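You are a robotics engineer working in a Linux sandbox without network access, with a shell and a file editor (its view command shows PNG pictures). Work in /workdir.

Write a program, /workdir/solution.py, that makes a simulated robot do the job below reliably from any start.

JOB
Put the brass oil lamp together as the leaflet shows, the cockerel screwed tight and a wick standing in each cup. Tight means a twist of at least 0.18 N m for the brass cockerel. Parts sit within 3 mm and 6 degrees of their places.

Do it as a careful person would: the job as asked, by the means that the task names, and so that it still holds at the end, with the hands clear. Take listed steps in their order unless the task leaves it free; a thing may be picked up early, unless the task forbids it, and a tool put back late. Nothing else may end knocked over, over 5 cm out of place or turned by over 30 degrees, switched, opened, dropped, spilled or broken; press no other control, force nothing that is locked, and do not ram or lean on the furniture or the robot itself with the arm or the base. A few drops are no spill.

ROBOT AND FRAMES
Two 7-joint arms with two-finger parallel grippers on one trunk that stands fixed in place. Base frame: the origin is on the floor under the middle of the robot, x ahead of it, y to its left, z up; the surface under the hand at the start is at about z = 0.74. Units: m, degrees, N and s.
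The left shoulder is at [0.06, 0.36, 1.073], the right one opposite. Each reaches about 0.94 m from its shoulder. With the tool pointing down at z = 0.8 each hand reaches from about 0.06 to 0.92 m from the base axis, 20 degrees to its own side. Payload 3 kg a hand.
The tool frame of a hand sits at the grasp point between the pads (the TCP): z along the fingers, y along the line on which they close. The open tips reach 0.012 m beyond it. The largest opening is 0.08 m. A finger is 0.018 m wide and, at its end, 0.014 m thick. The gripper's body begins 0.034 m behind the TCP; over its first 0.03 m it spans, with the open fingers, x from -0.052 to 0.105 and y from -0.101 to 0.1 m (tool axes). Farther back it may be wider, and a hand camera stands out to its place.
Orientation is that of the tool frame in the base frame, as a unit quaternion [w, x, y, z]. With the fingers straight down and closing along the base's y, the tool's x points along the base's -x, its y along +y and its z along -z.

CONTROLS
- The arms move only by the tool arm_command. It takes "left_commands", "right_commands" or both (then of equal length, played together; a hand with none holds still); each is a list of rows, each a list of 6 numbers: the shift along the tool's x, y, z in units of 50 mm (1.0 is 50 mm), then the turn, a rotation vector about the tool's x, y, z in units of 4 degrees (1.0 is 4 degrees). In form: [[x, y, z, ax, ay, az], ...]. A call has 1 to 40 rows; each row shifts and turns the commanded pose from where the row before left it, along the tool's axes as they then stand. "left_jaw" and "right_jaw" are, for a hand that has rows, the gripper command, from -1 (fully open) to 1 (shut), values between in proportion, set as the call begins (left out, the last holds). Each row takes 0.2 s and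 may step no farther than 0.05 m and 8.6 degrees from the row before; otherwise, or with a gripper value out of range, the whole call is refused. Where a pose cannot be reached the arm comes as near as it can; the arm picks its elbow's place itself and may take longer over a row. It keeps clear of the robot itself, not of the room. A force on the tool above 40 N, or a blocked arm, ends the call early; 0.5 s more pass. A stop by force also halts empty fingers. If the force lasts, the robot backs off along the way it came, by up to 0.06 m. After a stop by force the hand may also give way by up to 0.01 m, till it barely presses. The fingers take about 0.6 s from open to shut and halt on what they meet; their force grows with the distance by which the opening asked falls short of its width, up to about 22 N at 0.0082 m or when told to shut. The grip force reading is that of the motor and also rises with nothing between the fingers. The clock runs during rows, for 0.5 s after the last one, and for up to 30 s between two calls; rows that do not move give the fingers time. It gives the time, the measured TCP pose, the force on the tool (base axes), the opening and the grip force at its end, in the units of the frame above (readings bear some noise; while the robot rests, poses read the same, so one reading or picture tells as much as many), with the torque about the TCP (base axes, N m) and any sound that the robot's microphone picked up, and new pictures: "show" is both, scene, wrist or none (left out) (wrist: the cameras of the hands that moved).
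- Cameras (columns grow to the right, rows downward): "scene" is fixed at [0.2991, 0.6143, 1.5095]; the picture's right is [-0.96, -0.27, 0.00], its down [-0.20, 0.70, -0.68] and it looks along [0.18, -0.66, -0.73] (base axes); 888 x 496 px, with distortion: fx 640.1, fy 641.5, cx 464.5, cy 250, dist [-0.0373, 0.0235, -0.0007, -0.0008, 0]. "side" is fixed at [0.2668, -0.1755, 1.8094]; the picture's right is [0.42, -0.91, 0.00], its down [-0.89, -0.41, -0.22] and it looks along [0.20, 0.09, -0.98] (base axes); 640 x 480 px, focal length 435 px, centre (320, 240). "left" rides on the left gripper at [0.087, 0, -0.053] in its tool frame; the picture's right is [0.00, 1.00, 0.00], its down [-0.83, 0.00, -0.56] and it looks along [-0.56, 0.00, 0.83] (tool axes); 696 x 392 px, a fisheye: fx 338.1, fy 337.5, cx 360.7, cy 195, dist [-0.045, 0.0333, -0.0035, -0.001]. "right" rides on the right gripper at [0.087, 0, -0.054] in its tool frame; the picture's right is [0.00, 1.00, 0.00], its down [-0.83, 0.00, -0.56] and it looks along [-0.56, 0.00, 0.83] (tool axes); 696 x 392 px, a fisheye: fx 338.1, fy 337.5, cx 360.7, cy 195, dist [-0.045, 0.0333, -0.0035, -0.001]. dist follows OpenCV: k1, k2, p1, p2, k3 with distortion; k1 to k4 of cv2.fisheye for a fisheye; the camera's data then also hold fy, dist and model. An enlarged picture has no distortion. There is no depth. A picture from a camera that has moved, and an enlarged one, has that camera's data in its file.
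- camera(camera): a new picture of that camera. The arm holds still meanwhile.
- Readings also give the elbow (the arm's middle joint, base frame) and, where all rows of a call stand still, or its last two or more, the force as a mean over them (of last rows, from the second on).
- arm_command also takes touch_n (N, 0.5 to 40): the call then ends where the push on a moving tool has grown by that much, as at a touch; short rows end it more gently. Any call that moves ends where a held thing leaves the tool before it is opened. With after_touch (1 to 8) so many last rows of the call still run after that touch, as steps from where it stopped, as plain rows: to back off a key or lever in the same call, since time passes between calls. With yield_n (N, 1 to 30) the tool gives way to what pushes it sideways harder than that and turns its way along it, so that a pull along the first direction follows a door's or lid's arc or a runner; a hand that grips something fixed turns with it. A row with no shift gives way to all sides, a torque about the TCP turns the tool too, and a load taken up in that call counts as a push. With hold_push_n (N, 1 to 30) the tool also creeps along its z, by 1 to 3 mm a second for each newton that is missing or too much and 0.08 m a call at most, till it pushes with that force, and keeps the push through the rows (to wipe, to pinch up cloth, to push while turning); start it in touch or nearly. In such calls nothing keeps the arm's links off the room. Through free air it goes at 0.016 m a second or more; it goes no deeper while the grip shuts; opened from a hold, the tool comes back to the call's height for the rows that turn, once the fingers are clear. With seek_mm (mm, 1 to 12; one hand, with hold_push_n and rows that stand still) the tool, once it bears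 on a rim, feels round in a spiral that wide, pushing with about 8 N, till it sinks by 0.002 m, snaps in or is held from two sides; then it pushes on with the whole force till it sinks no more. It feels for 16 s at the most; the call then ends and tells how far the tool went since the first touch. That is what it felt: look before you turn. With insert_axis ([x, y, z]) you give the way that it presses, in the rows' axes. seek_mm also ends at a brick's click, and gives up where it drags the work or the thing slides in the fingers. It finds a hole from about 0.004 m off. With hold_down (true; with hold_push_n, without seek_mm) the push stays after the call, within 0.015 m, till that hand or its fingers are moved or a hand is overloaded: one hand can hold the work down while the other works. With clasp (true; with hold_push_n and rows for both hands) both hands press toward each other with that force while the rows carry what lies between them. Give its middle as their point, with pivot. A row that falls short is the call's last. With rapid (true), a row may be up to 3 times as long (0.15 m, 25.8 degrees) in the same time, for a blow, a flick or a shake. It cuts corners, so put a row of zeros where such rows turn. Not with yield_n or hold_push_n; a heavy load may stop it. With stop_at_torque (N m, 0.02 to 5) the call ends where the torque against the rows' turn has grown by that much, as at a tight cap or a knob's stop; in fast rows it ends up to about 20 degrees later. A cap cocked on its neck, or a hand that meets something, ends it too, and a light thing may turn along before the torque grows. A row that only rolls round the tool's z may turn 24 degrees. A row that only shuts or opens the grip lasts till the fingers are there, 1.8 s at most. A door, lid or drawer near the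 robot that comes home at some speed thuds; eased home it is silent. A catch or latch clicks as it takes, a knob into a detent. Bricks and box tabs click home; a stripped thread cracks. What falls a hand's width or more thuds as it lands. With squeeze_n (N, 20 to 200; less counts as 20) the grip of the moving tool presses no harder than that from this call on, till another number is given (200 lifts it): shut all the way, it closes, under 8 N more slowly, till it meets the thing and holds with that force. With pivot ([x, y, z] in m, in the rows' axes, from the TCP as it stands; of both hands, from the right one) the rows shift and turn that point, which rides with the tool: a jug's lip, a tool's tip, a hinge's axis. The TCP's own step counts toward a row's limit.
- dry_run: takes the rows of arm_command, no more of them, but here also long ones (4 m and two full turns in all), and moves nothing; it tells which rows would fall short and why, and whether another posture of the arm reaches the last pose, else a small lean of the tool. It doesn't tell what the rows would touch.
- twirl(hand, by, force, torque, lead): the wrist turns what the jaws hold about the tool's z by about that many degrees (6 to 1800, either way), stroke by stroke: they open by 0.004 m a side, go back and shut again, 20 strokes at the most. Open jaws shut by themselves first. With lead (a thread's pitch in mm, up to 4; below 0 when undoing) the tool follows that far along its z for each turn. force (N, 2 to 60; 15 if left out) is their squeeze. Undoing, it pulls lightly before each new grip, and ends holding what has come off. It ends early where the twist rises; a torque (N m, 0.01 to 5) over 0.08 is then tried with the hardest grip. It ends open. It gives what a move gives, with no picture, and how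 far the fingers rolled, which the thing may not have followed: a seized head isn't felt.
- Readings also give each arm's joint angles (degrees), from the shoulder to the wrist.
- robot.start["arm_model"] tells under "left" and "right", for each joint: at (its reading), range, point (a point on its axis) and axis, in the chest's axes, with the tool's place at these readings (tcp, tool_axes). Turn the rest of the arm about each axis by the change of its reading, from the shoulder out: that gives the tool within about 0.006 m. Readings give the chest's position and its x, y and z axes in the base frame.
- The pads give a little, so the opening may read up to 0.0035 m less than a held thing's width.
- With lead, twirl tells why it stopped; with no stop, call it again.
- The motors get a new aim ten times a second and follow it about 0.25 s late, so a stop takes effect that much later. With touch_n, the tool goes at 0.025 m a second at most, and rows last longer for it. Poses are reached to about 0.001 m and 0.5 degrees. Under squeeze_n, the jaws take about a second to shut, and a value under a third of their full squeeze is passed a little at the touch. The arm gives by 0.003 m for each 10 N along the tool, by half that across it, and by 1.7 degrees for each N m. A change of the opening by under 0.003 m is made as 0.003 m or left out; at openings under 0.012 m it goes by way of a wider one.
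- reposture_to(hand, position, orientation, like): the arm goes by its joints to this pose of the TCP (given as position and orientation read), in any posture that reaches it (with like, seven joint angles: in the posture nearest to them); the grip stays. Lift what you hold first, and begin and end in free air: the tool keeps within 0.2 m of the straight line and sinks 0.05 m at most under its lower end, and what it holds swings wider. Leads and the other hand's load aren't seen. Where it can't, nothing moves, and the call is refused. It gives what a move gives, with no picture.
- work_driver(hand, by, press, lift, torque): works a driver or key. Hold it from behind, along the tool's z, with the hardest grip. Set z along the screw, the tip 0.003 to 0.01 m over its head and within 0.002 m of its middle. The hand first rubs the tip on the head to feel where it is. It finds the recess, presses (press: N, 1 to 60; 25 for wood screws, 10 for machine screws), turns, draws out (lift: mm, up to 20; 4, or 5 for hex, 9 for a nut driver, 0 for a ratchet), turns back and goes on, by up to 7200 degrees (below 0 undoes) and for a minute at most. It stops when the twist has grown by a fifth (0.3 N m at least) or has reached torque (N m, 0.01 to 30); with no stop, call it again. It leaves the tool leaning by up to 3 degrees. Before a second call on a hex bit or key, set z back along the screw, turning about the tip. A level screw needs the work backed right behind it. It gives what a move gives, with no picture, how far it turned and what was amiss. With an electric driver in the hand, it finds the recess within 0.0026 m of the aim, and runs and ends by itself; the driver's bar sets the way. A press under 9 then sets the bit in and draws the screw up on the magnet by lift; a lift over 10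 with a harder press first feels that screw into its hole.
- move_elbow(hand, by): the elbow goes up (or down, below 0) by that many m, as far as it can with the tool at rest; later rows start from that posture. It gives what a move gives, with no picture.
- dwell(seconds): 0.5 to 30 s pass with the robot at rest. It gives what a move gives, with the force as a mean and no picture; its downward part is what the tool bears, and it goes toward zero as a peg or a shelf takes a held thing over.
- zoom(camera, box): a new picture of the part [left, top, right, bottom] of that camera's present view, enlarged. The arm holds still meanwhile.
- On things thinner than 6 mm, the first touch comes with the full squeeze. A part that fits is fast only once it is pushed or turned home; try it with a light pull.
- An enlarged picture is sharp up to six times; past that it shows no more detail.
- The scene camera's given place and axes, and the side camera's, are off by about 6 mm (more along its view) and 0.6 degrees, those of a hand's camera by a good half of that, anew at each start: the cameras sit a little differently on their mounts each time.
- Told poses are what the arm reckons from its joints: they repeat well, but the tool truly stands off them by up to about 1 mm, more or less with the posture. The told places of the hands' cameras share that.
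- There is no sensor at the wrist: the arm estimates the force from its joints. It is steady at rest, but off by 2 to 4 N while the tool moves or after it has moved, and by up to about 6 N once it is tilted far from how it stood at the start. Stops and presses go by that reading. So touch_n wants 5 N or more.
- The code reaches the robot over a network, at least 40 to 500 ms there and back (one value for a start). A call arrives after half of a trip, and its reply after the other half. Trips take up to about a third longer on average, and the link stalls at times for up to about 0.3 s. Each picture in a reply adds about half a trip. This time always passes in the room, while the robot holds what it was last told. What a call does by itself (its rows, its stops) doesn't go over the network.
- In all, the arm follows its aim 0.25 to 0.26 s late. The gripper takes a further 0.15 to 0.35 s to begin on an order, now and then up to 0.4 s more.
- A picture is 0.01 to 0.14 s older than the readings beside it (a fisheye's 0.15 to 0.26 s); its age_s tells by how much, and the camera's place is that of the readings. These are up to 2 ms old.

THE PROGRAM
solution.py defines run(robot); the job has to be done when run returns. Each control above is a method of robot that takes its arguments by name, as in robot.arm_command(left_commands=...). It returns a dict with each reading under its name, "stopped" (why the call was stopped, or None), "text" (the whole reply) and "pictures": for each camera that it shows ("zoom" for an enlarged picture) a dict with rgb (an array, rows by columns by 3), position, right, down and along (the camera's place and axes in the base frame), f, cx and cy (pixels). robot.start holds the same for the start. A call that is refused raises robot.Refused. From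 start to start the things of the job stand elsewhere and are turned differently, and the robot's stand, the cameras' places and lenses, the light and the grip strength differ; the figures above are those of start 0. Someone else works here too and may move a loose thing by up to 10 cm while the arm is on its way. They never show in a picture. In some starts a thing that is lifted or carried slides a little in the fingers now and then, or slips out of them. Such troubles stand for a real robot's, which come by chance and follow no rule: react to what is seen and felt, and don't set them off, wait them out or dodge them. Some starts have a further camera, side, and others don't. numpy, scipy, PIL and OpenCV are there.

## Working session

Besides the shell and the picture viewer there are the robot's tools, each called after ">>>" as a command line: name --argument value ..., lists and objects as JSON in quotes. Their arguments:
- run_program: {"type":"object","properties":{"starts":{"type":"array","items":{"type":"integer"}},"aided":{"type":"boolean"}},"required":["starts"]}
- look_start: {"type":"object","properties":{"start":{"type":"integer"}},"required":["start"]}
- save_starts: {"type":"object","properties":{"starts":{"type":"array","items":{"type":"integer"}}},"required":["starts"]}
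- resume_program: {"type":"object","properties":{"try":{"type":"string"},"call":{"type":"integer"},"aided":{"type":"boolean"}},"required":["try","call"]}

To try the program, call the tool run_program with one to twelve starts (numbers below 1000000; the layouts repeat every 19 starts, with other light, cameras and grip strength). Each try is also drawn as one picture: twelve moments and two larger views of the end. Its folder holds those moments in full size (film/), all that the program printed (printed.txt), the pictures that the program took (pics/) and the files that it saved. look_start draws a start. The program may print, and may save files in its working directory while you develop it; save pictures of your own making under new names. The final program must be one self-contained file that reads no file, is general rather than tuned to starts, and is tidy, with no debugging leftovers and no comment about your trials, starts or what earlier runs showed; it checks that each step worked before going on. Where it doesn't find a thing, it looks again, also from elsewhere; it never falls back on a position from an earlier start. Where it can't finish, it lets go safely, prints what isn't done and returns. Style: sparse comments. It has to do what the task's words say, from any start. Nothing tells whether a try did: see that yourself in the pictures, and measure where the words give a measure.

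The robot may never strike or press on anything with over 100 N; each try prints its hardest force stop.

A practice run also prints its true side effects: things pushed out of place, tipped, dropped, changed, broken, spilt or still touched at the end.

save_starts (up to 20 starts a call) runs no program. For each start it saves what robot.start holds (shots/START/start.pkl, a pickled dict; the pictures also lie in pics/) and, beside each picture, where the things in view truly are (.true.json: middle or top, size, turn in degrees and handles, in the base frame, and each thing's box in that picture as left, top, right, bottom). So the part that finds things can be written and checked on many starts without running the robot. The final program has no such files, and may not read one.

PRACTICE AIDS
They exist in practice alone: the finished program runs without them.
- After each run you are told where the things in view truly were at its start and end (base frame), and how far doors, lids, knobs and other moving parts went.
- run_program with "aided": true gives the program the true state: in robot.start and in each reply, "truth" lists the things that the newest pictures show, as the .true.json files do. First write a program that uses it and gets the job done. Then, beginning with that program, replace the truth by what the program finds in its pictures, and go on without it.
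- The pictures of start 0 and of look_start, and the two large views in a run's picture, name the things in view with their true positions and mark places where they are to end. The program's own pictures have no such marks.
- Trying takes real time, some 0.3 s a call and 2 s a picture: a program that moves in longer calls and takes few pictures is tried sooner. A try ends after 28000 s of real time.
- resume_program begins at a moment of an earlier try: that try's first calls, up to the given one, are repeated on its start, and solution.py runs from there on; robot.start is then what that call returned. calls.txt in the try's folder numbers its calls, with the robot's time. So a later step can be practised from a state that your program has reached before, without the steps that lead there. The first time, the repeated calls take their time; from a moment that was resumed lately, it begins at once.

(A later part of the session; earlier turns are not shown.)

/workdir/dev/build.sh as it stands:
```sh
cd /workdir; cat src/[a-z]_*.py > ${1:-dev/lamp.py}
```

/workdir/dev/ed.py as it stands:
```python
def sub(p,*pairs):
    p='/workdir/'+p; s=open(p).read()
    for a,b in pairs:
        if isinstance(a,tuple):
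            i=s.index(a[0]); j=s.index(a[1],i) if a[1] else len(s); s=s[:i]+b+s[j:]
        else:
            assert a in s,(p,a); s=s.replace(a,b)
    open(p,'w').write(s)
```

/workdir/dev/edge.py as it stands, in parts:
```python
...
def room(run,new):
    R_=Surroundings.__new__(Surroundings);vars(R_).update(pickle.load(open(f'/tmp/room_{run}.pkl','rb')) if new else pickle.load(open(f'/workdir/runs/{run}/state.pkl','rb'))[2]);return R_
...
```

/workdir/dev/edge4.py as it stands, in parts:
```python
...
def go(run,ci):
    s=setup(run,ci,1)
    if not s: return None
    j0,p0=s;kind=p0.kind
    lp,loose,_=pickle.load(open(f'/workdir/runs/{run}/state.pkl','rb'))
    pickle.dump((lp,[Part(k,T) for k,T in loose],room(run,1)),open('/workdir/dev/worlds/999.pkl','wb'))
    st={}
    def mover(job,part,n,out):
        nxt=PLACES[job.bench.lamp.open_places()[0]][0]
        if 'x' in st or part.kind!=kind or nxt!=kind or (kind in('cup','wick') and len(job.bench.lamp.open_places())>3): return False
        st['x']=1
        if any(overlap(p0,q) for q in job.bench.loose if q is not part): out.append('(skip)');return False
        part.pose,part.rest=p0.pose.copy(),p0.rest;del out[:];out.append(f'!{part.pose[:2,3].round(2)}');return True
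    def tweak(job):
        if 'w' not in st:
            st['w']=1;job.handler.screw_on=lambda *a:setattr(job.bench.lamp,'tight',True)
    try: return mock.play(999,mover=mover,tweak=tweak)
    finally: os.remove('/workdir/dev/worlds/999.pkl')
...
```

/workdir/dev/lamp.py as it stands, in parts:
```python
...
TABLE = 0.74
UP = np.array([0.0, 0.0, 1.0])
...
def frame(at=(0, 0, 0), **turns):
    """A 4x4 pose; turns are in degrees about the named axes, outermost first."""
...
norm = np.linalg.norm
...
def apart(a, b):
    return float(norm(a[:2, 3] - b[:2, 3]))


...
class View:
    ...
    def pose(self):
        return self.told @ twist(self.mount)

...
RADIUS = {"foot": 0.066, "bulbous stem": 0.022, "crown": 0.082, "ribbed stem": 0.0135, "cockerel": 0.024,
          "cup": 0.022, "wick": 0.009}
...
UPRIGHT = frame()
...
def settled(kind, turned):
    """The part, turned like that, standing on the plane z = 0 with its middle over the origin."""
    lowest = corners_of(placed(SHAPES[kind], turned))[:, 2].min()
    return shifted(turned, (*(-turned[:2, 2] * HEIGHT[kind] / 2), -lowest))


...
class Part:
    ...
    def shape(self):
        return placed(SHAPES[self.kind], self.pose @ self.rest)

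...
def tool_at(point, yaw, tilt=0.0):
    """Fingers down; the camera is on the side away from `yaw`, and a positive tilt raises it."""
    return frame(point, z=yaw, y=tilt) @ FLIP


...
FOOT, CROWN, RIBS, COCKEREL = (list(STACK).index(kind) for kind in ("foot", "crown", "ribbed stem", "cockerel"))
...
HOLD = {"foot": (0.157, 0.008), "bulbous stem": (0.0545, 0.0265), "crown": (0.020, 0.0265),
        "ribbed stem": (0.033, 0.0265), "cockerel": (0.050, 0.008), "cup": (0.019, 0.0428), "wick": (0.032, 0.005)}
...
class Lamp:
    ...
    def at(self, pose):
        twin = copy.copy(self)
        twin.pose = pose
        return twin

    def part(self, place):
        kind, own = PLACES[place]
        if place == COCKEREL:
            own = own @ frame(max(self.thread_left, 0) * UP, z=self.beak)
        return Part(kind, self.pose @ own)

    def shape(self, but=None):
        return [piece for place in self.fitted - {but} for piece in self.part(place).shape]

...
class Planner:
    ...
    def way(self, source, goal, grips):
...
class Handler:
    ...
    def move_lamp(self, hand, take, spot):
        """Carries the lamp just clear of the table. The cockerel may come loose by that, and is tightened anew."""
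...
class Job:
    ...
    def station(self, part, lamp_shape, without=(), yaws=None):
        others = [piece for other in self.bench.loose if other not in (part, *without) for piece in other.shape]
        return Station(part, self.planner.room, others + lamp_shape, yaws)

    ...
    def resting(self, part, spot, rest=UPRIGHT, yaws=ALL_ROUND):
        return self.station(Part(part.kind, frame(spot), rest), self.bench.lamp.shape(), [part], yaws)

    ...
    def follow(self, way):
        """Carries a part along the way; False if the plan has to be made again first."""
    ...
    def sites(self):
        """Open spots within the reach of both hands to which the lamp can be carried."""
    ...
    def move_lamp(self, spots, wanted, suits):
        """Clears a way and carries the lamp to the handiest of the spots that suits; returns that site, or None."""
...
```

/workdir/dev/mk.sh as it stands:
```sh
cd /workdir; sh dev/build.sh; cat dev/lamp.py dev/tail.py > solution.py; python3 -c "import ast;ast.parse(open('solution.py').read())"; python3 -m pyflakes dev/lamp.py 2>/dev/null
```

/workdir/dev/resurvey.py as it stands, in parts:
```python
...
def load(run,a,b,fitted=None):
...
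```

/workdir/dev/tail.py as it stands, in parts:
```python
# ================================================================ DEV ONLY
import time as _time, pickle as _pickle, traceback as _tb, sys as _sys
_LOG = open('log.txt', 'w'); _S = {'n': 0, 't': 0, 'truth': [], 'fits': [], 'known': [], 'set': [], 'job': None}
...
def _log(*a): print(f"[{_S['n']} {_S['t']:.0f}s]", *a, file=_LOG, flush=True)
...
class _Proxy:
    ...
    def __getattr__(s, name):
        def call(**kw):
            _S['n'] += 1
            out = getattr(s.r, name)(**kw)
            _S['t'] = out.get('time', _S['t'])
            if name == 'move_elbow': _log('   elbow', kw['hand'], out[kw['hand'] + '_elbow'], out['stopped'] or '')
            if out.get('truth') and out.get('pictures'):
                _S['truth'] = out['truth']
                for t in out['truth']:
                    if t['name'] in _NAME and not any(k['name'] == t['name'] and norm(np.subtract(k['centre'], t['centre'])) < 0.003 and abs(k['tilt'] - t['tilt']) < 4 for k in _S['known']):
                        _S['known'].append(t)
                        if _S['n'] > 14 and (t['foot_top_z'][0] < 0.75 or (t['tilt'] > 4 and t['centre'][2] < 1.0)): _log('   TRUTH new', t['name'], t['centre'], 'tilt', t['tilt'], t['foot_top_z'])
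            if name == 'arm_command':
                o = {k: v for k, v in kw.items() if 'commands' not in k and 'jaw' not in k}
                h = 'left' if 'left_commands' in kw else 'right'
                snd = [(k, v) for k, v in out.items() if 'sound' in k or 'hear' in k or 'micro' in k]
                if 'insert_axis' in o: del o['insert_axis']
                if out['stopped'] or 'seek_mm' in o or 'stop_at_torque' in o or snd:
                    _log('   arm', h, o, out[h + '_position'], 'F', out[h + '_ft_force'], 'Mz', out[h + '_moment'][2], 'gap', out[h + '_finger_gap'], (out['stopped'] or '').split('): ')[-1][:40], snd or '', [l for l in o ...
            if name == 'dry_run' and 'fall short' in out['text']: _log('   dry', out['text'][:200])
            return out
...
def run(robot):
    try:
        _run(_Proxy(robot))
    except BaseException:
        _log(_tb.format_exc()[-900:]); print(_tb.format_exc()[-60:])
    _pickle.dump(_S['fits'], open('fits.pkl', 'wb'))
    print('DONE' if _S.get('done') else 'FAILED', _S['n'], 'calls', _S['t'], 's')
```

View /workdir/runs/027_start139/film.png

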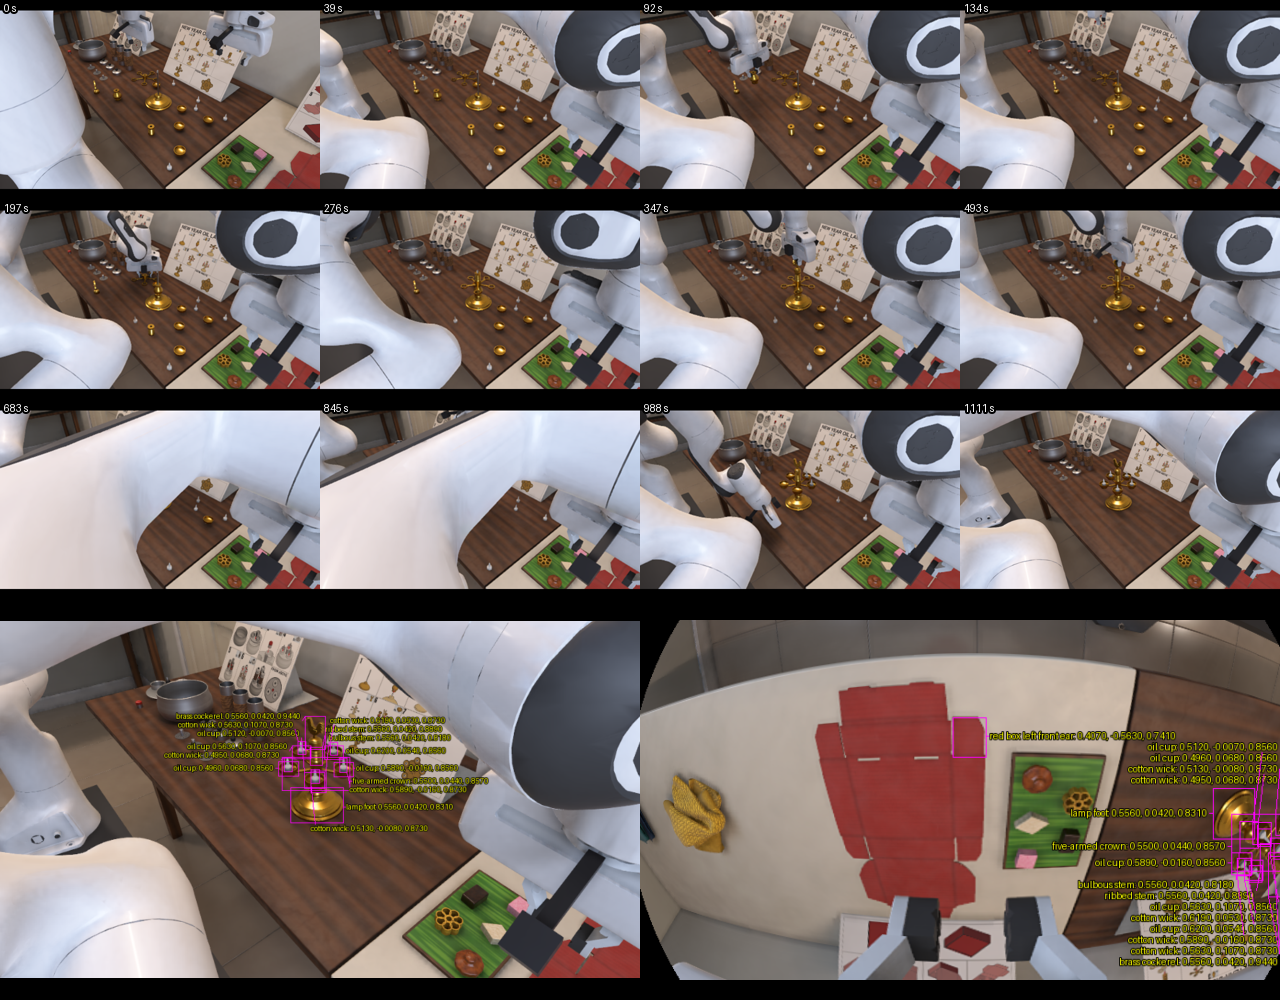

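```bash
cd /workdir/runs; grep -l "blocked" */printed.txt | head -30; grep -h "blocked" */log.txt | grep " arm left\| arm right" | cut -c1-170; cat 027_start139/printed.txt; sed -n '536,541p;685,690p' 027_start139/calls.txt; sed -n 1,3p 027_start139/calls.txt; cat /tmp/edge4_3.txt
```

```text
011_start1/printed.txt
027_start139/printed.txt
[617 1106s]    arm right {} [0.6713, -0.0813, 0.812] F [1.1, 0.9, -1.5] Mz -0.03 gap 0.022 stopped in row 3 (right hand): the arm was blocked; the commanded pose is now t
[657 1163s]    arm right {} [0.6681, -0.0834, 0.8123] F [0.2, -0.3, -2.5] Mz -0.01 gap 0.0224 stopped in row 3 (right hand): the arm was blocked; the commanded pose is no
[94 856s]    arm left {} [0.6719, 0.1948, 0.8198] F [1.3, 0.7, 1.5] Mz -0.05 gap 0.0589 the arm was blocked; the commanded pose   
[243 1040s]    arm right {} [0.6963, -0.0832, 0.8311] F [0.3, 0.3, -1.1] Mz -0.16 gap 0.0227 the arm was blocked (forearm on somethin  
Setback: stopped in row 4 (left hand): the held thing left the tool; the commanded pose is now the measured one.
Setback: stopped in row 3 (left hand): the arm was blocked; the commanded pose is now the measured one.
Setback: stopped in row 3 (right hand): the arm was blocked (forearm on something outside); the commanded pose is now the measured one.
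DONE 296 calls 1110.7 s
536 853.0 s arm_command
537 854.8 s arm_command
538 854.9 s zoom
539 856.0 s arm_command
540 857.1 s arm_command
541 859.4 s arm_command
685 1037.2 s move_elbow
686 1039.0 s arm_command
687 1039.1 s zoom
688 1040.2 s arm_command
689 1041.4 s arm_command
690 1041.4 s dry_run
1 2.8 s arm_command
2 2.8 s camera
3 2.9 s camera
3 108 ok 42s @[ 0.57 -0.06] ![0.83 0.11] <foot [ 0.63 -0.  ]>[ 0.57 -0.06]> [draw>wicl 8cm 0.2] [draw>wicl 4cm 1.0] [wicl0.8 108>26]
3 109 ok 19s @[0.48 0.24] ![0.77 0.14] <foot [0.56 0.17]>[0.48 0.24]> [draw>wicr 11cm 0.1] [wicl1.0 108>108] [wicl1.0 108>24]
3 110 ok 20s @[0.48 0.12] ![0.9  0.21] [wicr0.2] <foot [0.6  0.15]>[0.54 0.15]> <foot [0.54 0.15]>[0.48 0.12]> [draw>wicl 12cm 0.1] [wicl0.1 108>108] [wicr1.0 108>24]
3 111 ok 15s @[0.51 0.01] ![0.81 0.05] [draw>wicl 9cm 0.1] [wicl0.7 108>108] [wicl0.4 108>24]
3 112 ok 23s @[ 0.51 -0.06] ![ 0.81 -0.15] <foot [ 0.58 -0.07]>[ 0.51 -0.06]> [draw>wicr 11cm 0.1] [wicr0.6 108>108] [wicl1.0 108>24]
3 113 ok 14s @[0.64 0.06] ![ 0.88 -0.22] [draw>wicr 10cm 0.5] [wicr1.0 108>108] [wicr1.0 108>24]
3 114 ok 27s @[0.45 0.03] ![ 0.73 -0.1 ] <foot [ 0.52 -0.  ]>[0.45 0.03]> [draw>wicr 7cm 0.2] [draw>wicr 4cm 1.0] [wicr0.5 108>108] [wicl0.5 108>24]
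3 115 ok 35s @[0.42 0.18] ![0.76 0.01] [wicr1.0] <foot [0.57 0.04]>[0.45 0.09]> <foot [0.45 0.09]>[0.42 0.18]> [draw>wicr 7cm 0.4] [wicr0.7 108>24]
3 116 ok 10s @[0.68 0.06] ![ 0.84 -0.16] [wicr0.5] [draw>wicr 6cm 0.4] [wicr0.2 108>108] [wicl1.0 108>24]
3 117 ok 19s @[ 0.44 -0.03] ![ 0.74 -0.17] [draw>wicr 5cm 0.5] [wicr0.2 108>108] [wicl1.0 108>24]
3 118 ok 22s @[0.57 0.15] ![ 0.84 -0.01] <foot [0.71 0.12]>[0.57 0.15]> [draw>wicr 6cm 0.2] [draw>wicr 4cm 1.0] [draw>wicl 4cm 0.9] [wicr0.6 108>24]
3 119 ok 24s @[0.51 0.15] ![0.79 0.03] <foot [0.57 0.1 ]>[0.51 0.15]> [draw>wicr 7cm 0.2] [draw>wicl 4cm 1.0] [wicr0.3 108>108] [wicr1.0 108>24]
3 132 ok 17s @[0.64 0.06] ![ 0.88 -0.09] [draw>wicr 11cm 0.2] [wicr1.0 108>108] [wicr1.0 108>24]
3 133 ok 31s @[ 0.45 -0.  ] ![ 0.73 -0.12] <foot [ 0.52 -0.  ]>[ 0.45 -0.  ]> [draw>wicr 7cm 0.3] [draw>wicr 4cm 1.0] [wicr0.1 108>108] [wicl1.0 108>24]
3 134 ok 27s @[0.48 0.03] ![0.79 0.1 ] [wicr1.0] <foot [0.57 0.04]>[0.48 0.03]> [draw>wicl 8cm 0.1] [wicl0.5 108>108] [wicr0.8 108>24]
3 135 ok 21s @[ 0.57 -0.06] ![0.86 0.03] [wicr0.3] <foot [0.68 0.06]>[ 0.57 -0.06]> [draw>wicl 9cm 0.1] [wicl0.2 108>108] [wicl0.7 108>24]
3 136 ok 18s @[ 0.44 -0.03] ![0.78 0.12] [draw>wicl 6cm 0.4] [wicl0.9 108>24]
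3 137 ok 44s @[0.42 0.09] ![0.84 0.03] <foot [0.71 0.12]>[0.48 0.06]> <foot [0.48 0.06]>[0.42 0.09]> [draw>wicl 6cm 0.2] [draw>wicr 4cm 1.0] [wicr0.3 108>108] [wicr0.9 108>24]
3 138 ok 35s @[0.42 0.24] ![0.79 0.09] <foot [0.57 0.1 ]>[0.45 0.09]> <foot [0.45 0.09]>[0.42 0.24]> [draw>wicr 7cm 0.2] [draw>wicl 4cm 1.0] [wicl0.7 108>108] [wicr0.6 108>24]
3 139 ok 32s @[0.48 0.03] ![0.76 0.15] <foot [0.56 0.04]>[0.48 0.03]> [draw>wicl 8cm 0.3] [draw>wicl 4cm 1.0] [wicl0.6 108>108] [wicr1.0 108>24]
3 140 ok 41s @[ 0.57 -0.  ] ![0.89 0.11] <foot [0.63 0.03]>[ 0.57 -0.  ]> [draw>wicl 11cm 0.5] [wicl0.5 108>108] [wicr0.8 108>24]
3 141 ok 19s @[0.54 0.03] ![ 0.8  -0.13] <foot [ 0.68 -0.02]>[0.54 0.03]> [draw>wicr 7cm 0.6] [wicr0.2 108>108] [wicr0.6 108>24]
3 142 FAIL 12s @[0.66 0.03] ![0.89 0.  ] SETBACK no hand can bring the wick to its place wic[0.89 0.  ]
3 143 FAIL 34s @[0.6  0.03] ![ 0.9  -0.05] SETBACK no hand can bring the wick to its place wic[ 0.9  -0.05]
== 3 22 of 24
```

```bash
cd /workdir; cat > solution.py <<'EOF'
import pickle
def run(robot):
    s = robot.start
    print(s.get("text", "")[:1500])
    pickle.dump({k: v for k, v in s.items() if k != "pictures"}, open("s.pkl", "wb"))
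    for c in ("scene", "side"):
        try: robot.camera(camera=c)
        except Exception as e: print(c, e)
EOF
```

```text
(no output)
```

>>> resume_program --try "027_start139" --call 688

```text
start 139: the program ran to its end; ended at 1039 s after 2 calls; force stops 0; side effects: lamp bird is still touched; picture: runs/028_start139/film.png
truly, at the start (base frame, m): lamp foot middle [0.556, 0.042, 0.831], turned 92.0 degrees; bulbous stem middle [0.416, 0.198, 0.768], turned -128.0 degrees; five-armed crown middle [0.642, 0.279, 0.751], turned -4.0 degrees; ribbed stem middle [0.402, -0.101, 0.761], turned 62.0 degrees; oil cup middle [0.594, -0.083, 0.751], turned 58.0 degrees; cotton wick middle [0.71, -0.083, 0.757], turned -72.0 degrees; oil cup middle [0.632, 0.154, 0.751], turned 89.0 degrees; cotton wick middle [0.347, -0.276, 0.757], turned -101.0 degrees; oil cup middle [0.419, -0.253, 0.751], turned -116.0 degrees; cotton wick middle [0.704, -0.252, 0.757], turned 70.0 degrees; oil cup middle [0.507, -0.157, 0.751], turned 156.0 degrees; cotton wick middle [0.653, -0.119, 0.757], turned -20.0 degrees; oil cup middle [0.631, -0.213, 0.751], turned 63.0 degrees; cotton wick middle [0.719, 0.11, 0.757], turned 135.0 degrees; brass cockerel middle [0.359, 0.32, 0.774], turned 69.0 degrees; fudge middle [0.591, -0.389, 0.758], turned -6.0 degrees
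truly, at the end (base frame, m): lamp foot middle [0.556, 0.042, 0.831], turned 92.0 degrees; bulbous stem middle [0.556, 0.042, 0.818], turned -133.0 degrees; five-armed crown middle [0.55, 0.044, 0.857], turned 66.0 degrees; ribbed stem middle [0.556, 0.042, 0.889], turned 96.0 degrees; oil cup middle [0.589, -0.016, 0.856], turned 58.0 degrees; cotton wick middle [0.71, -0.083, 0.757], turned -72.0 degrees; oil cup middle [0.557, 0.388, 0.752], turned 28.0 degrees; cotton wick middle [0.63, 0.058, 0.873], turned -173.0 degrees; oil cup middle [0.621, 0.055, 0.856], turned 167.0 degrees; cotton wick middle [0.514, -0.009, 0.873], turned 163.0 degrees; oil cup middle [0.496, 0.068, 0.856], turned 161.0 degrees; cotton wick middle [0.59, -0.016, 0.873], turned 38.0 degrees; oil cup middle [0.512, -0.007, 0.856], turned -25.0 degrees; cotton wick middle [0.617, 0.182, 0.749], turned 57.0 degrees; brass cockerel middle [0.556, 0.042, 0.944], turned 112.0 degrees; leaflet middle [0.875, 0.055, 0.873], turned -87.0 degrees
truly, parts that move: red box left front ear turns from 90 (shut) to 0 (open) degrees: -0 at the start, -0 to -0 on the way, -0 at the end
time: 1039.3
left_position: [0.3333, 0.5597, 1.1047]
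left_orientation: [-0.001, -0.002, 1.0, -0.002]
left_ft_force: [2.4, 0.3, 0.1]
left_moment: [0.03, 0.06, 0.03]
left_finger_gap: 0.0225
left_grip_force: 0.0
left_joint angles: [-147.5, 69.0, 130.5, 145.7, -45.0, 92.7, 7.4]
left_elbow: [-0.1392, 0.5609, 1.2369]
right_position: [0.6977, -0.0856, 0.8299]
right_orientation: [0.148, 0.005, 0.989, 0.009]
right_ft_force: [0.0, 1.4, 0.2]
right_moment: [-0.11, -0.01, -0.22]
right_finger_gap: 0.0227
right_grip_force: 0.1
right_joint angles: [-125.6, -45.0, 148.6, 103.8, 33.4, 24.0, 5.2]
right_elbow: [0.254, -0.1629, 1.2471]
right joints allow a turn about the tool's z of: [130.0, -230.0]
the right forearm leant on something, up to 26 N
chest position: [-0.0001, -0.0001, 1.0728]
chest axes: [[1.0, 0.0, 0.0002], [0.0, 1.0, 0.0001], [-0.0002, -0.0001, 1.0]]
stops so far: 2
stopped in row 3 (right hand): the arm was blocked (forearm on something outside); the commanded pose is now the measured one
```

```bash
cd /workdir/runs; for d in 023_* 026_* 027_*; do echo -n "$d L$(grep -c 'elbow left' $d/log.txt) R$(grep -c 'elbow right' $d/log.txt) u$(grep -c unwind $d/log.txt); "; done; echo; grep -h -A3 "unwind" */log.txt | cut -c1-150 | head -30; python3 - <<'EOF'
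import pickle
s=pickle.load(open('/workdir/shots/0/start.pkl','rb'))
for h in ('left','right'):
    m=s['arm_model'][h]
    print(h,m if not isinstance(m,dict) else {k:(v if k!='joints' else [(j['at'],j['range']) for j in v]) for k,v in m.items()})
EOF
cat ../dev/exp_elbow.py | head -40; cat /tmp/edge4_57.txt
```

```text
023_start108 L1 R3 u0; 023_start109 L4 R2 u0; 023_start110 L6 R4 u0; 023_start111 L3 R7 u0; 023_start112 L2 R6 u0; 023_start113 L1 R3 u0; 023_start114 L1 R9 u0; 023_start115 L3 R6 u0; 023_start116 L5 R3 u0; 023_start117 L10 R4 u0; 023_start118 L0 R2 u0; 023_start119 L7 R13 u0; 026_start132 L3 R4 u0; 026_start133 L3 R5 u0; 026_start134 L3 R9 u0; 026_start135 L3 R4 u0; 026_start136 L2 R4 u0; 026_start137 L4 R8 u0; 026_start138 L3 R7 u0; 026_start139 L5 R8 u0; 026_start140 L0 R5 u0; 026_start141 L0 R4 u0; 026_start142 L3 R3 u0; 026_start143 L3 R5 u1; 027_start139 L10 R6 u0; 
[95 193s] unwind right (0.773 -0.049 1.070 y45 t-0) [18.8, 60.4, 17.9, 25.0, -15.5, 95.5, -18.8]
[98 199s]    TRUTH new oil cup [0.809, -0.017, 0.751] tilt 0 [0.74, 0.762]
[112 220s]    fit lamp s=0.83 d(1.7 -0.5) turn -0.0 err(-0.1 0.7 0.0) tilt0 0.1s
[116 232s]    fit cup s=0.94 d(1.5 0.3) turn 0.0 err(-0.6 -0.6 0.0) tilt0 0.1s
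left {'at': [29.51, -5.6, 4.54, 128.48, 0.54, 57.21, 33.74], 'range': [[-164.0, 164.0], [-99.0, 99.0], [-164.0, 164.0], [6.0, 174.0], [-164.0, 164.0], [-33.0, 179.0], [-209.0, 119.0]], 'point': [[0.06, 0.36, 0.0], [0.06, 0.36, 0.0], [0.0331, 0.3752, 0.3145], [0.1012, 0.3292, 0.3225], [0.4061, 0.1246, 0.1833], [0.4061, 0.1246, 0.1833], [0.4791, 0.0758, 0.0761]], 'axis': [[0.0, 0.0, -1.0], [0.4926, 0.8703, 0.0], [0.085, -0.0481, -0.9952], [0.5595, 0.8288, 0.0077], [-0.6983, 0.4664, 0.5431], [0.5553, 0.8316, -0.0002], [0.0016, -0.0008, 1.0]], 'slides': [False, False, False, False, False, False, False], 'tcp': [0.479, 0.0759, -0.0239], 'tool_axes': [[-1.0, -0.0002, 0.0016], [-0.0002, 1.0, 0.0008], [-0.0016, 0.0008, -1.0]]}
right {'at': [-10.31, -19.92, 2.23, 152.22, 1.04, 47.68, -8.98], 'range': [[-164.0, 164.0], [-99.0, 99.0], [-164.0, 164.0], [6.0, 174.0], [-164.0, 164.0], [-33.0, 179.0], [-209.0, 119.0]], 'point': [[0.06, -0.36, 0.0], [0.06, -0.36, 0.0], [-0.0459, -0.3407, 0.2971], [0.0309, -0.3514, 0.3252], [0.3666, -0.4025, 0.1277], [0.3666, -0.4025, 0.1277], [0.4535, -0.4162, 0.0207]], 'axis': [[0.0, 0.0, 1.0], [0.179, 0.9838, 0.0], [-0.3351, 0.061, 0.9402], [0.1429, 0.9897, -0.0133], [0.7306, -0.1145, -0.6732], [0.155, 0.9879, 0.0002], [0.0002, 0.0001, -1.0]], 'slides': [False, False, False, False, False, False, False], 'tcp': [0.4535, -0.4161, -0.0793], 'tool_axes': [[-1.0, -0.0012, -0.0002], [-0.0012, 1.0, 0.0001], [0.0002, 0.0001, -1.0]]}

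import pickle
P=[('left', 0.445, 0.174, 0.798, -75.0, -0.0), ('left', 0.569, 0.041, 0.891, -81.0, -0.0), ('right', 0.663, -0.002, 0.773, -45.0, 18.0), ('right', 0.42, 0.03, 0.773, 90.0, 18.0), ('left', 0.608, 0.241, 0.763, -84.0, -0.0), ('left', 0.569, 0.043, 0.891, -48.0, -0.0), ('left', 0.431, 0.111, 0.779, -60.0, -0.0), ('left', 0.568, 0.043, 0.907, -81.0, -0.0), ('left', 0.39, 0.195, 0.779, -90.0, -0.0), ('left', 0.568, 0.042, 0.907, -81.0, -0.0), ('right', 0.342, 0.231, 0.79, -200.0, -0.0), ('right', 0.568, 0.043, 0.96, -201.0, -0.0), ('right', 0.409, -0.051, 0.762, 75.0, -18.0), ('right', 0.552, -0.01, 0.867, -262.0, -18.0), ('left', 0.406, -0.241, 0.762, -105.0, -18.0), ('left', 0.498, 0.103, 0.867, -46.0, -18.0), ('right', 0.64, -0.184, 0.762, 45.0, -18.0), ('right', 0.605, 0.047, 0.867, -190.0, -18.0), ('left', 0.54, -0.178, 0.762, -165.0, -18.0), ('left', 0.571, 0.117, 0.867, -118.0, -18.0), ('right', 0.693, -0.265, 0.762, -60.0, -18.0), ('right', 0.482, 0.03, 0.867, 26.0, -18.0), ('right', 0.385, 0.002, 0.773, 60.0, -24.0), ('right', 0.605, 0.047, 0.889, -190.0, -24.0), ('left', 0.406, -0.122, 0.773, -75.0, -24.0), ('left', 0.494, 0.105, 0.889, -46.0, -24.0), ('left', 0.419, 0.027, 0.773, -15.0, -24.0), ('left', 0.571, 0.118, 0.889, -118.0, -24.0), ('right', 0.676, -0.082, 0.773, 15.0, -18.0), ('right', 0.482, 0.029, 0.889, 26.0, -18.0), ('right', 0.61, -0.253, 0.773, -45.0, -18.0), ('right', 0.481, 0.028, 0.889, 26.0, -18.0), ('right', 0.676, -0.081, 0.773, 15.0, -24.0), ('right', 0.549, -0.008, 0.889, -262.0, -24.0)]
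def run(robot):
    arms=Arms(robot); D=[]
    for h,x,y,z,yaw,t in P:
        T=tool_at((x,y,z),yaw,t); H=approach(T)[0]; H[2,3]=max(H[2,3],1.0)
        arms.travel(h,H)
        D.append((h,arms.tool(h),arms.now[h+'_elbow'],arms.now[h+'_joint angles']))
    for h in HANDS:
        arms.now=robot.move_elbow(hand=h,by=0.3); print(arms.now['text'][:300]); D.append((h,arms.tool(h),arms.now[h+'_elbow'],arms.now[h+'_joint angles']))
    pickle.dump((D,robot.start['arm_model']),open('elbow.pkl','wb'))
7 108 ok 45s @[0.51 0.12] ![0.8  0.01] <foot [ 0.63 -0.  ]>[0.51 0.12]> [draw>cocr 5cm 0.9] [cocr0.7 102>18]
7 111 ok 18s @[0.51 0.01] ![ 0.77 -0.22] [draw>cocr 8cm 0.9] [cocr0.7 102>102] [cocr0.7 102>18]
7 114 ok 27s @[0.42 0.03] ![ 0.71 -0.05] <foot [ 0.52 -0.  ]>[0.42 0.03]> [draw>cocr 7cm 0.7] [cocl0.6 102>102] [cocl1.0 102>18]
7 116 ok 17s @[0.57 0.12] ![ 0.85 -0.  ] <foot [0.68 0.06]>[0.57 0.12]> [draw>cocr 7cm 0.4] [draw>cocr 4cm 1.0] [cocr0.7 102>18] [wicr0.5]
7 119 ok 21s @[0.45 0.15] ![0.77 0.11] <foot [0.57 0.1 ]>[0.45 0.15]> [draw>cocr 9cm 0.6] [cocl0.3 102>18]
7 133 ok 29s @[ 0.42 -0.  ] ![ 0.72 -0.03] <foot [ 0.52 -0.  ]>[ 0.42 -0.  ]> [draw>cocr 6cm 0.5] [draw>cocl 4cm 1.0] [cocl0.5 102>18]
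7 135 ok 16s @[0.54 0.06] ![0.84 0.05] <foot [0.68 0.06]>[0.54 0.06]> [draw>cocl 8cm 0.3] [cocl1.0 102>102] [cocr0.9 102>18] [wicr0.3]
7 139 ok 21s @[0.56 0.04] ![0.74 0.13] [draw>cocl 14cm 0.1] [cocl0.7 102>18]
7 141 ok 20s @[0.51 0.18] ![0.79 0.02] [cupl1.0] <foot [ 0.68 -0.02]>[0.51 0.18]> [draw>cocr 7cm 0.9] [cocr0.3 102>102] [cocr0.9 102>18]
== 7 9 of 9
5 108 ok 44s @[0.54 0.09] ![ 0.81 -0.09] <foot [ 0.63 -0.  ]>[0.54 0.09]> [draw>ribr 6cm 0.4] [draw>ribr 4cm 1.0] [ribr0.6 90>0]
5 111 ok 19s @[0.51 0.01] ![ 0.78 -0.23] [draw>ribr 7cm 0.6] [draw>ribr 4cm 1.0] [ribr0.4 90>24]
5 114 ok 37s @[0.45 0.18] ![ 0.73 -0.1 ] <foot [ 0.52 -0.  ]>[0.45 0.03]> <foot [0.45 0.03]>[0.45 0.18]> [draw>ribl 10cm 0.2] [draw>ribl 4cm 1.0] [ribr0.6 90>0] [cocl0.6]
5 116 ok 21s @[ 0.54 -0.03] ![0.85 0.04] <foot [0.68 0.06]>[ 0.54 -0.03]> [draw>ribl 9cm 0.4] [ribl0.4 90>0] [cocl0.9] [wicr0.5]
5 119 ok 26s @[ 0.51 -0.06] ![0.77 0.1 ] <foot [0.57 0.1 ]>[ 0.51 -0.06]> [ribl0.2 90>90] [ribl0.7 90>0]
5 133 ok 26s @[ 0.42 -0.  ] ![ 0.73 -0.04] <foot [ 0.52 -0.  ]>[ 0.42 -0.  ]> [draw>ribr 7cm 0.3] [ribr0.5 90>90] [ribl0.8 90>0]
5 135 ok 11s @[0.68 0.06] ![ 0.84 -0.07] [draw>ribr 19cm 0.1] [ribr0.1 90>90] [ribr1.0 90>0] [wicr0.3]
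5 139 ok 26s @[0.48 0.09] ![ 0.77 -0.03] <foot [0.56 0.04]>[0.48 0.09]> [draw>ribr 8cm 0.6] [ribl0.3 90>24]
5 141 ok 19s @[0.54 0.18] ![0.79 0.01] <foot [ 0.68 -0.02]>[0.54 0.18]> [draw>ribr 7cm 0.9] [ribl1.0 90>90] [ribl0.5 90>0]
== 5 9 of 9
```

```bash
cd /workdir; cat > /tmp/e4.py <<'EOF'
import sys; sys.path.insert(0,'/workdir/dev')
from ed import sub
sub('dev/tail.py',("            if name == 'move_elbow':","""            if name in ('arm_command', 'move_elbow', 'reposture_to'):
                _S.setdefault('arm', []).append((_S['n'], name, [f.function for f in _inspect_mod.stack(0)[1:9]], [k[:4] for k in kw if 'commands' in k] or [kw['hand'][:4]], {k: v for k, v in out.items() if k.startswith(('left_', 'right_'))}))
            if 'leant' in out.get('text', ''): _log('   LEANT', [l for l in out['text'].split('\\n') if 'leant' in l])
            if name == 'move_elbow':"""),
("import time as _time,","import inspect as _inspect_mod, time as _time,"),
("    _pickle.dump(_S['fits'], open('fits.pkl', 'wb'))\n","    _pickle.dump(_S['fits'], open('fits.pkl', 'wb')); _pickle.dump((_S.get('arm'), robot.start.get('arm_model')), open('arm.pkl', 'wb'))\n"))
EOF
python3 /tmp/e4.py; cat > dev/lab3.py <<'EOF'

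_MAX_SETBACKS = 10
_adv = Job.advance
def _edge(job, kind, lie):
    b, pl = job.bench, job.planner; H = pl.room.heights; at = b.lamp.pose[:3, 3]; row = int((at[0] - .1) / .005)
    grip = tool_at(HOLD[kind][0] * UP, 0, -28); rest = settled(kind, frame(y=84)) if lie else UPRIGHT
    best = None
    for j in sorted(range(100, 200, 4), key=lambda j: abs(j * .005 - .75 - at[1]))[:16]:
        if not (H[row:190, j] > .25).any(): continue
        x = .1 + .005 * (row + np.argmax(H[row:, j] > 0))
        for gap in (0, .005, .01, .016, .024):
            spot = np.array([x + .004 - RADIUS[kind] - gap, j * .005 - .75, TABLE])
            if any(norm(p.pose[:3, 3] - spot) < p.radius + .04 for p in b.loose) or norm(spot - at) < .12: break
            goal = job.resting(Part(kind, frame()), spot, rest); goal.fixed = goal.fixed + [.007, 0, 0]
            ways = [w for p in b.loose if p.kind == kind and not p.fallen and (w := pl.way(job.station(p, b.lamp.shape()), goal, [grip]))]
            if ways:
                cost = gap * 8 + abs(spot[1] - at[1])
                if not best or cost < best[0]: best = cost, gap, max(ways, key=lambda w: w.ease)
                break
    if best:
        _log('LAB edge', kind, best[1], best[2].goal.part.pose[:2, 3]); _S['edge'] = best[2].goal.part.pose
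        if not job.follow(best[2]): return
        job.surveyed = False
    else: _log('LAB edge none', kind)
    _S['placed'] = 1
_mr = Job.make_room
def _make_room(s):
    hid = [p for p in s.bench.loose if 'edge' in _S and apart(p.pose, _S['edge']) < .05]
    for p in hid: s.bench.loose.remove(p)
    try: _mr(s)
    finally: s.bench.loose += hid
Job.make_room = _make_room
def _advance(s):
    lamp = s.bench.lamp
    if s.surveyed and s.sited and not s.arms.loads:
        if 'mode' not in _S:
            _S['mode'] = _MODES[int(abs(lamp.pose[0, 3]) * 1e6) % len(_MODES)]; _log('LAB mode', _S['mode']); print(_S['mode'])
        kind, lie, stage = _S['mode']
        if 'placed' not in _S and kind and len(lamp.fitted) == 2:
            _edge(s, kind, lie); return False
        if len(lamp.fitted) == stage and 'moved' not in _S and (lamp.tight or COCKEREL not in lamp.fitted) and not lamp.off_centre:
            _S['moved'] = 1; here = lamp.pose[:3, 3]
            _log('LAB move', stage, s.move_lamp([p for p in s.sites() if norm(p - here) > .08], .3, lambda site: True) is not None); return False
    return _adv(s)
Job.advance = _advance
_MODES = [('cup', 0, 14), ('wick', 1, 3), ('wick', 1, 4), ('cockerel', 1, 12), ('wick', 0, 4), ('ribbed stem', 1, 9), ('wick', 1, 7)]
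EOF
sh dev/mk.sh; cat dev/lab3.py >> solution.py
```

```text
(no output)
```

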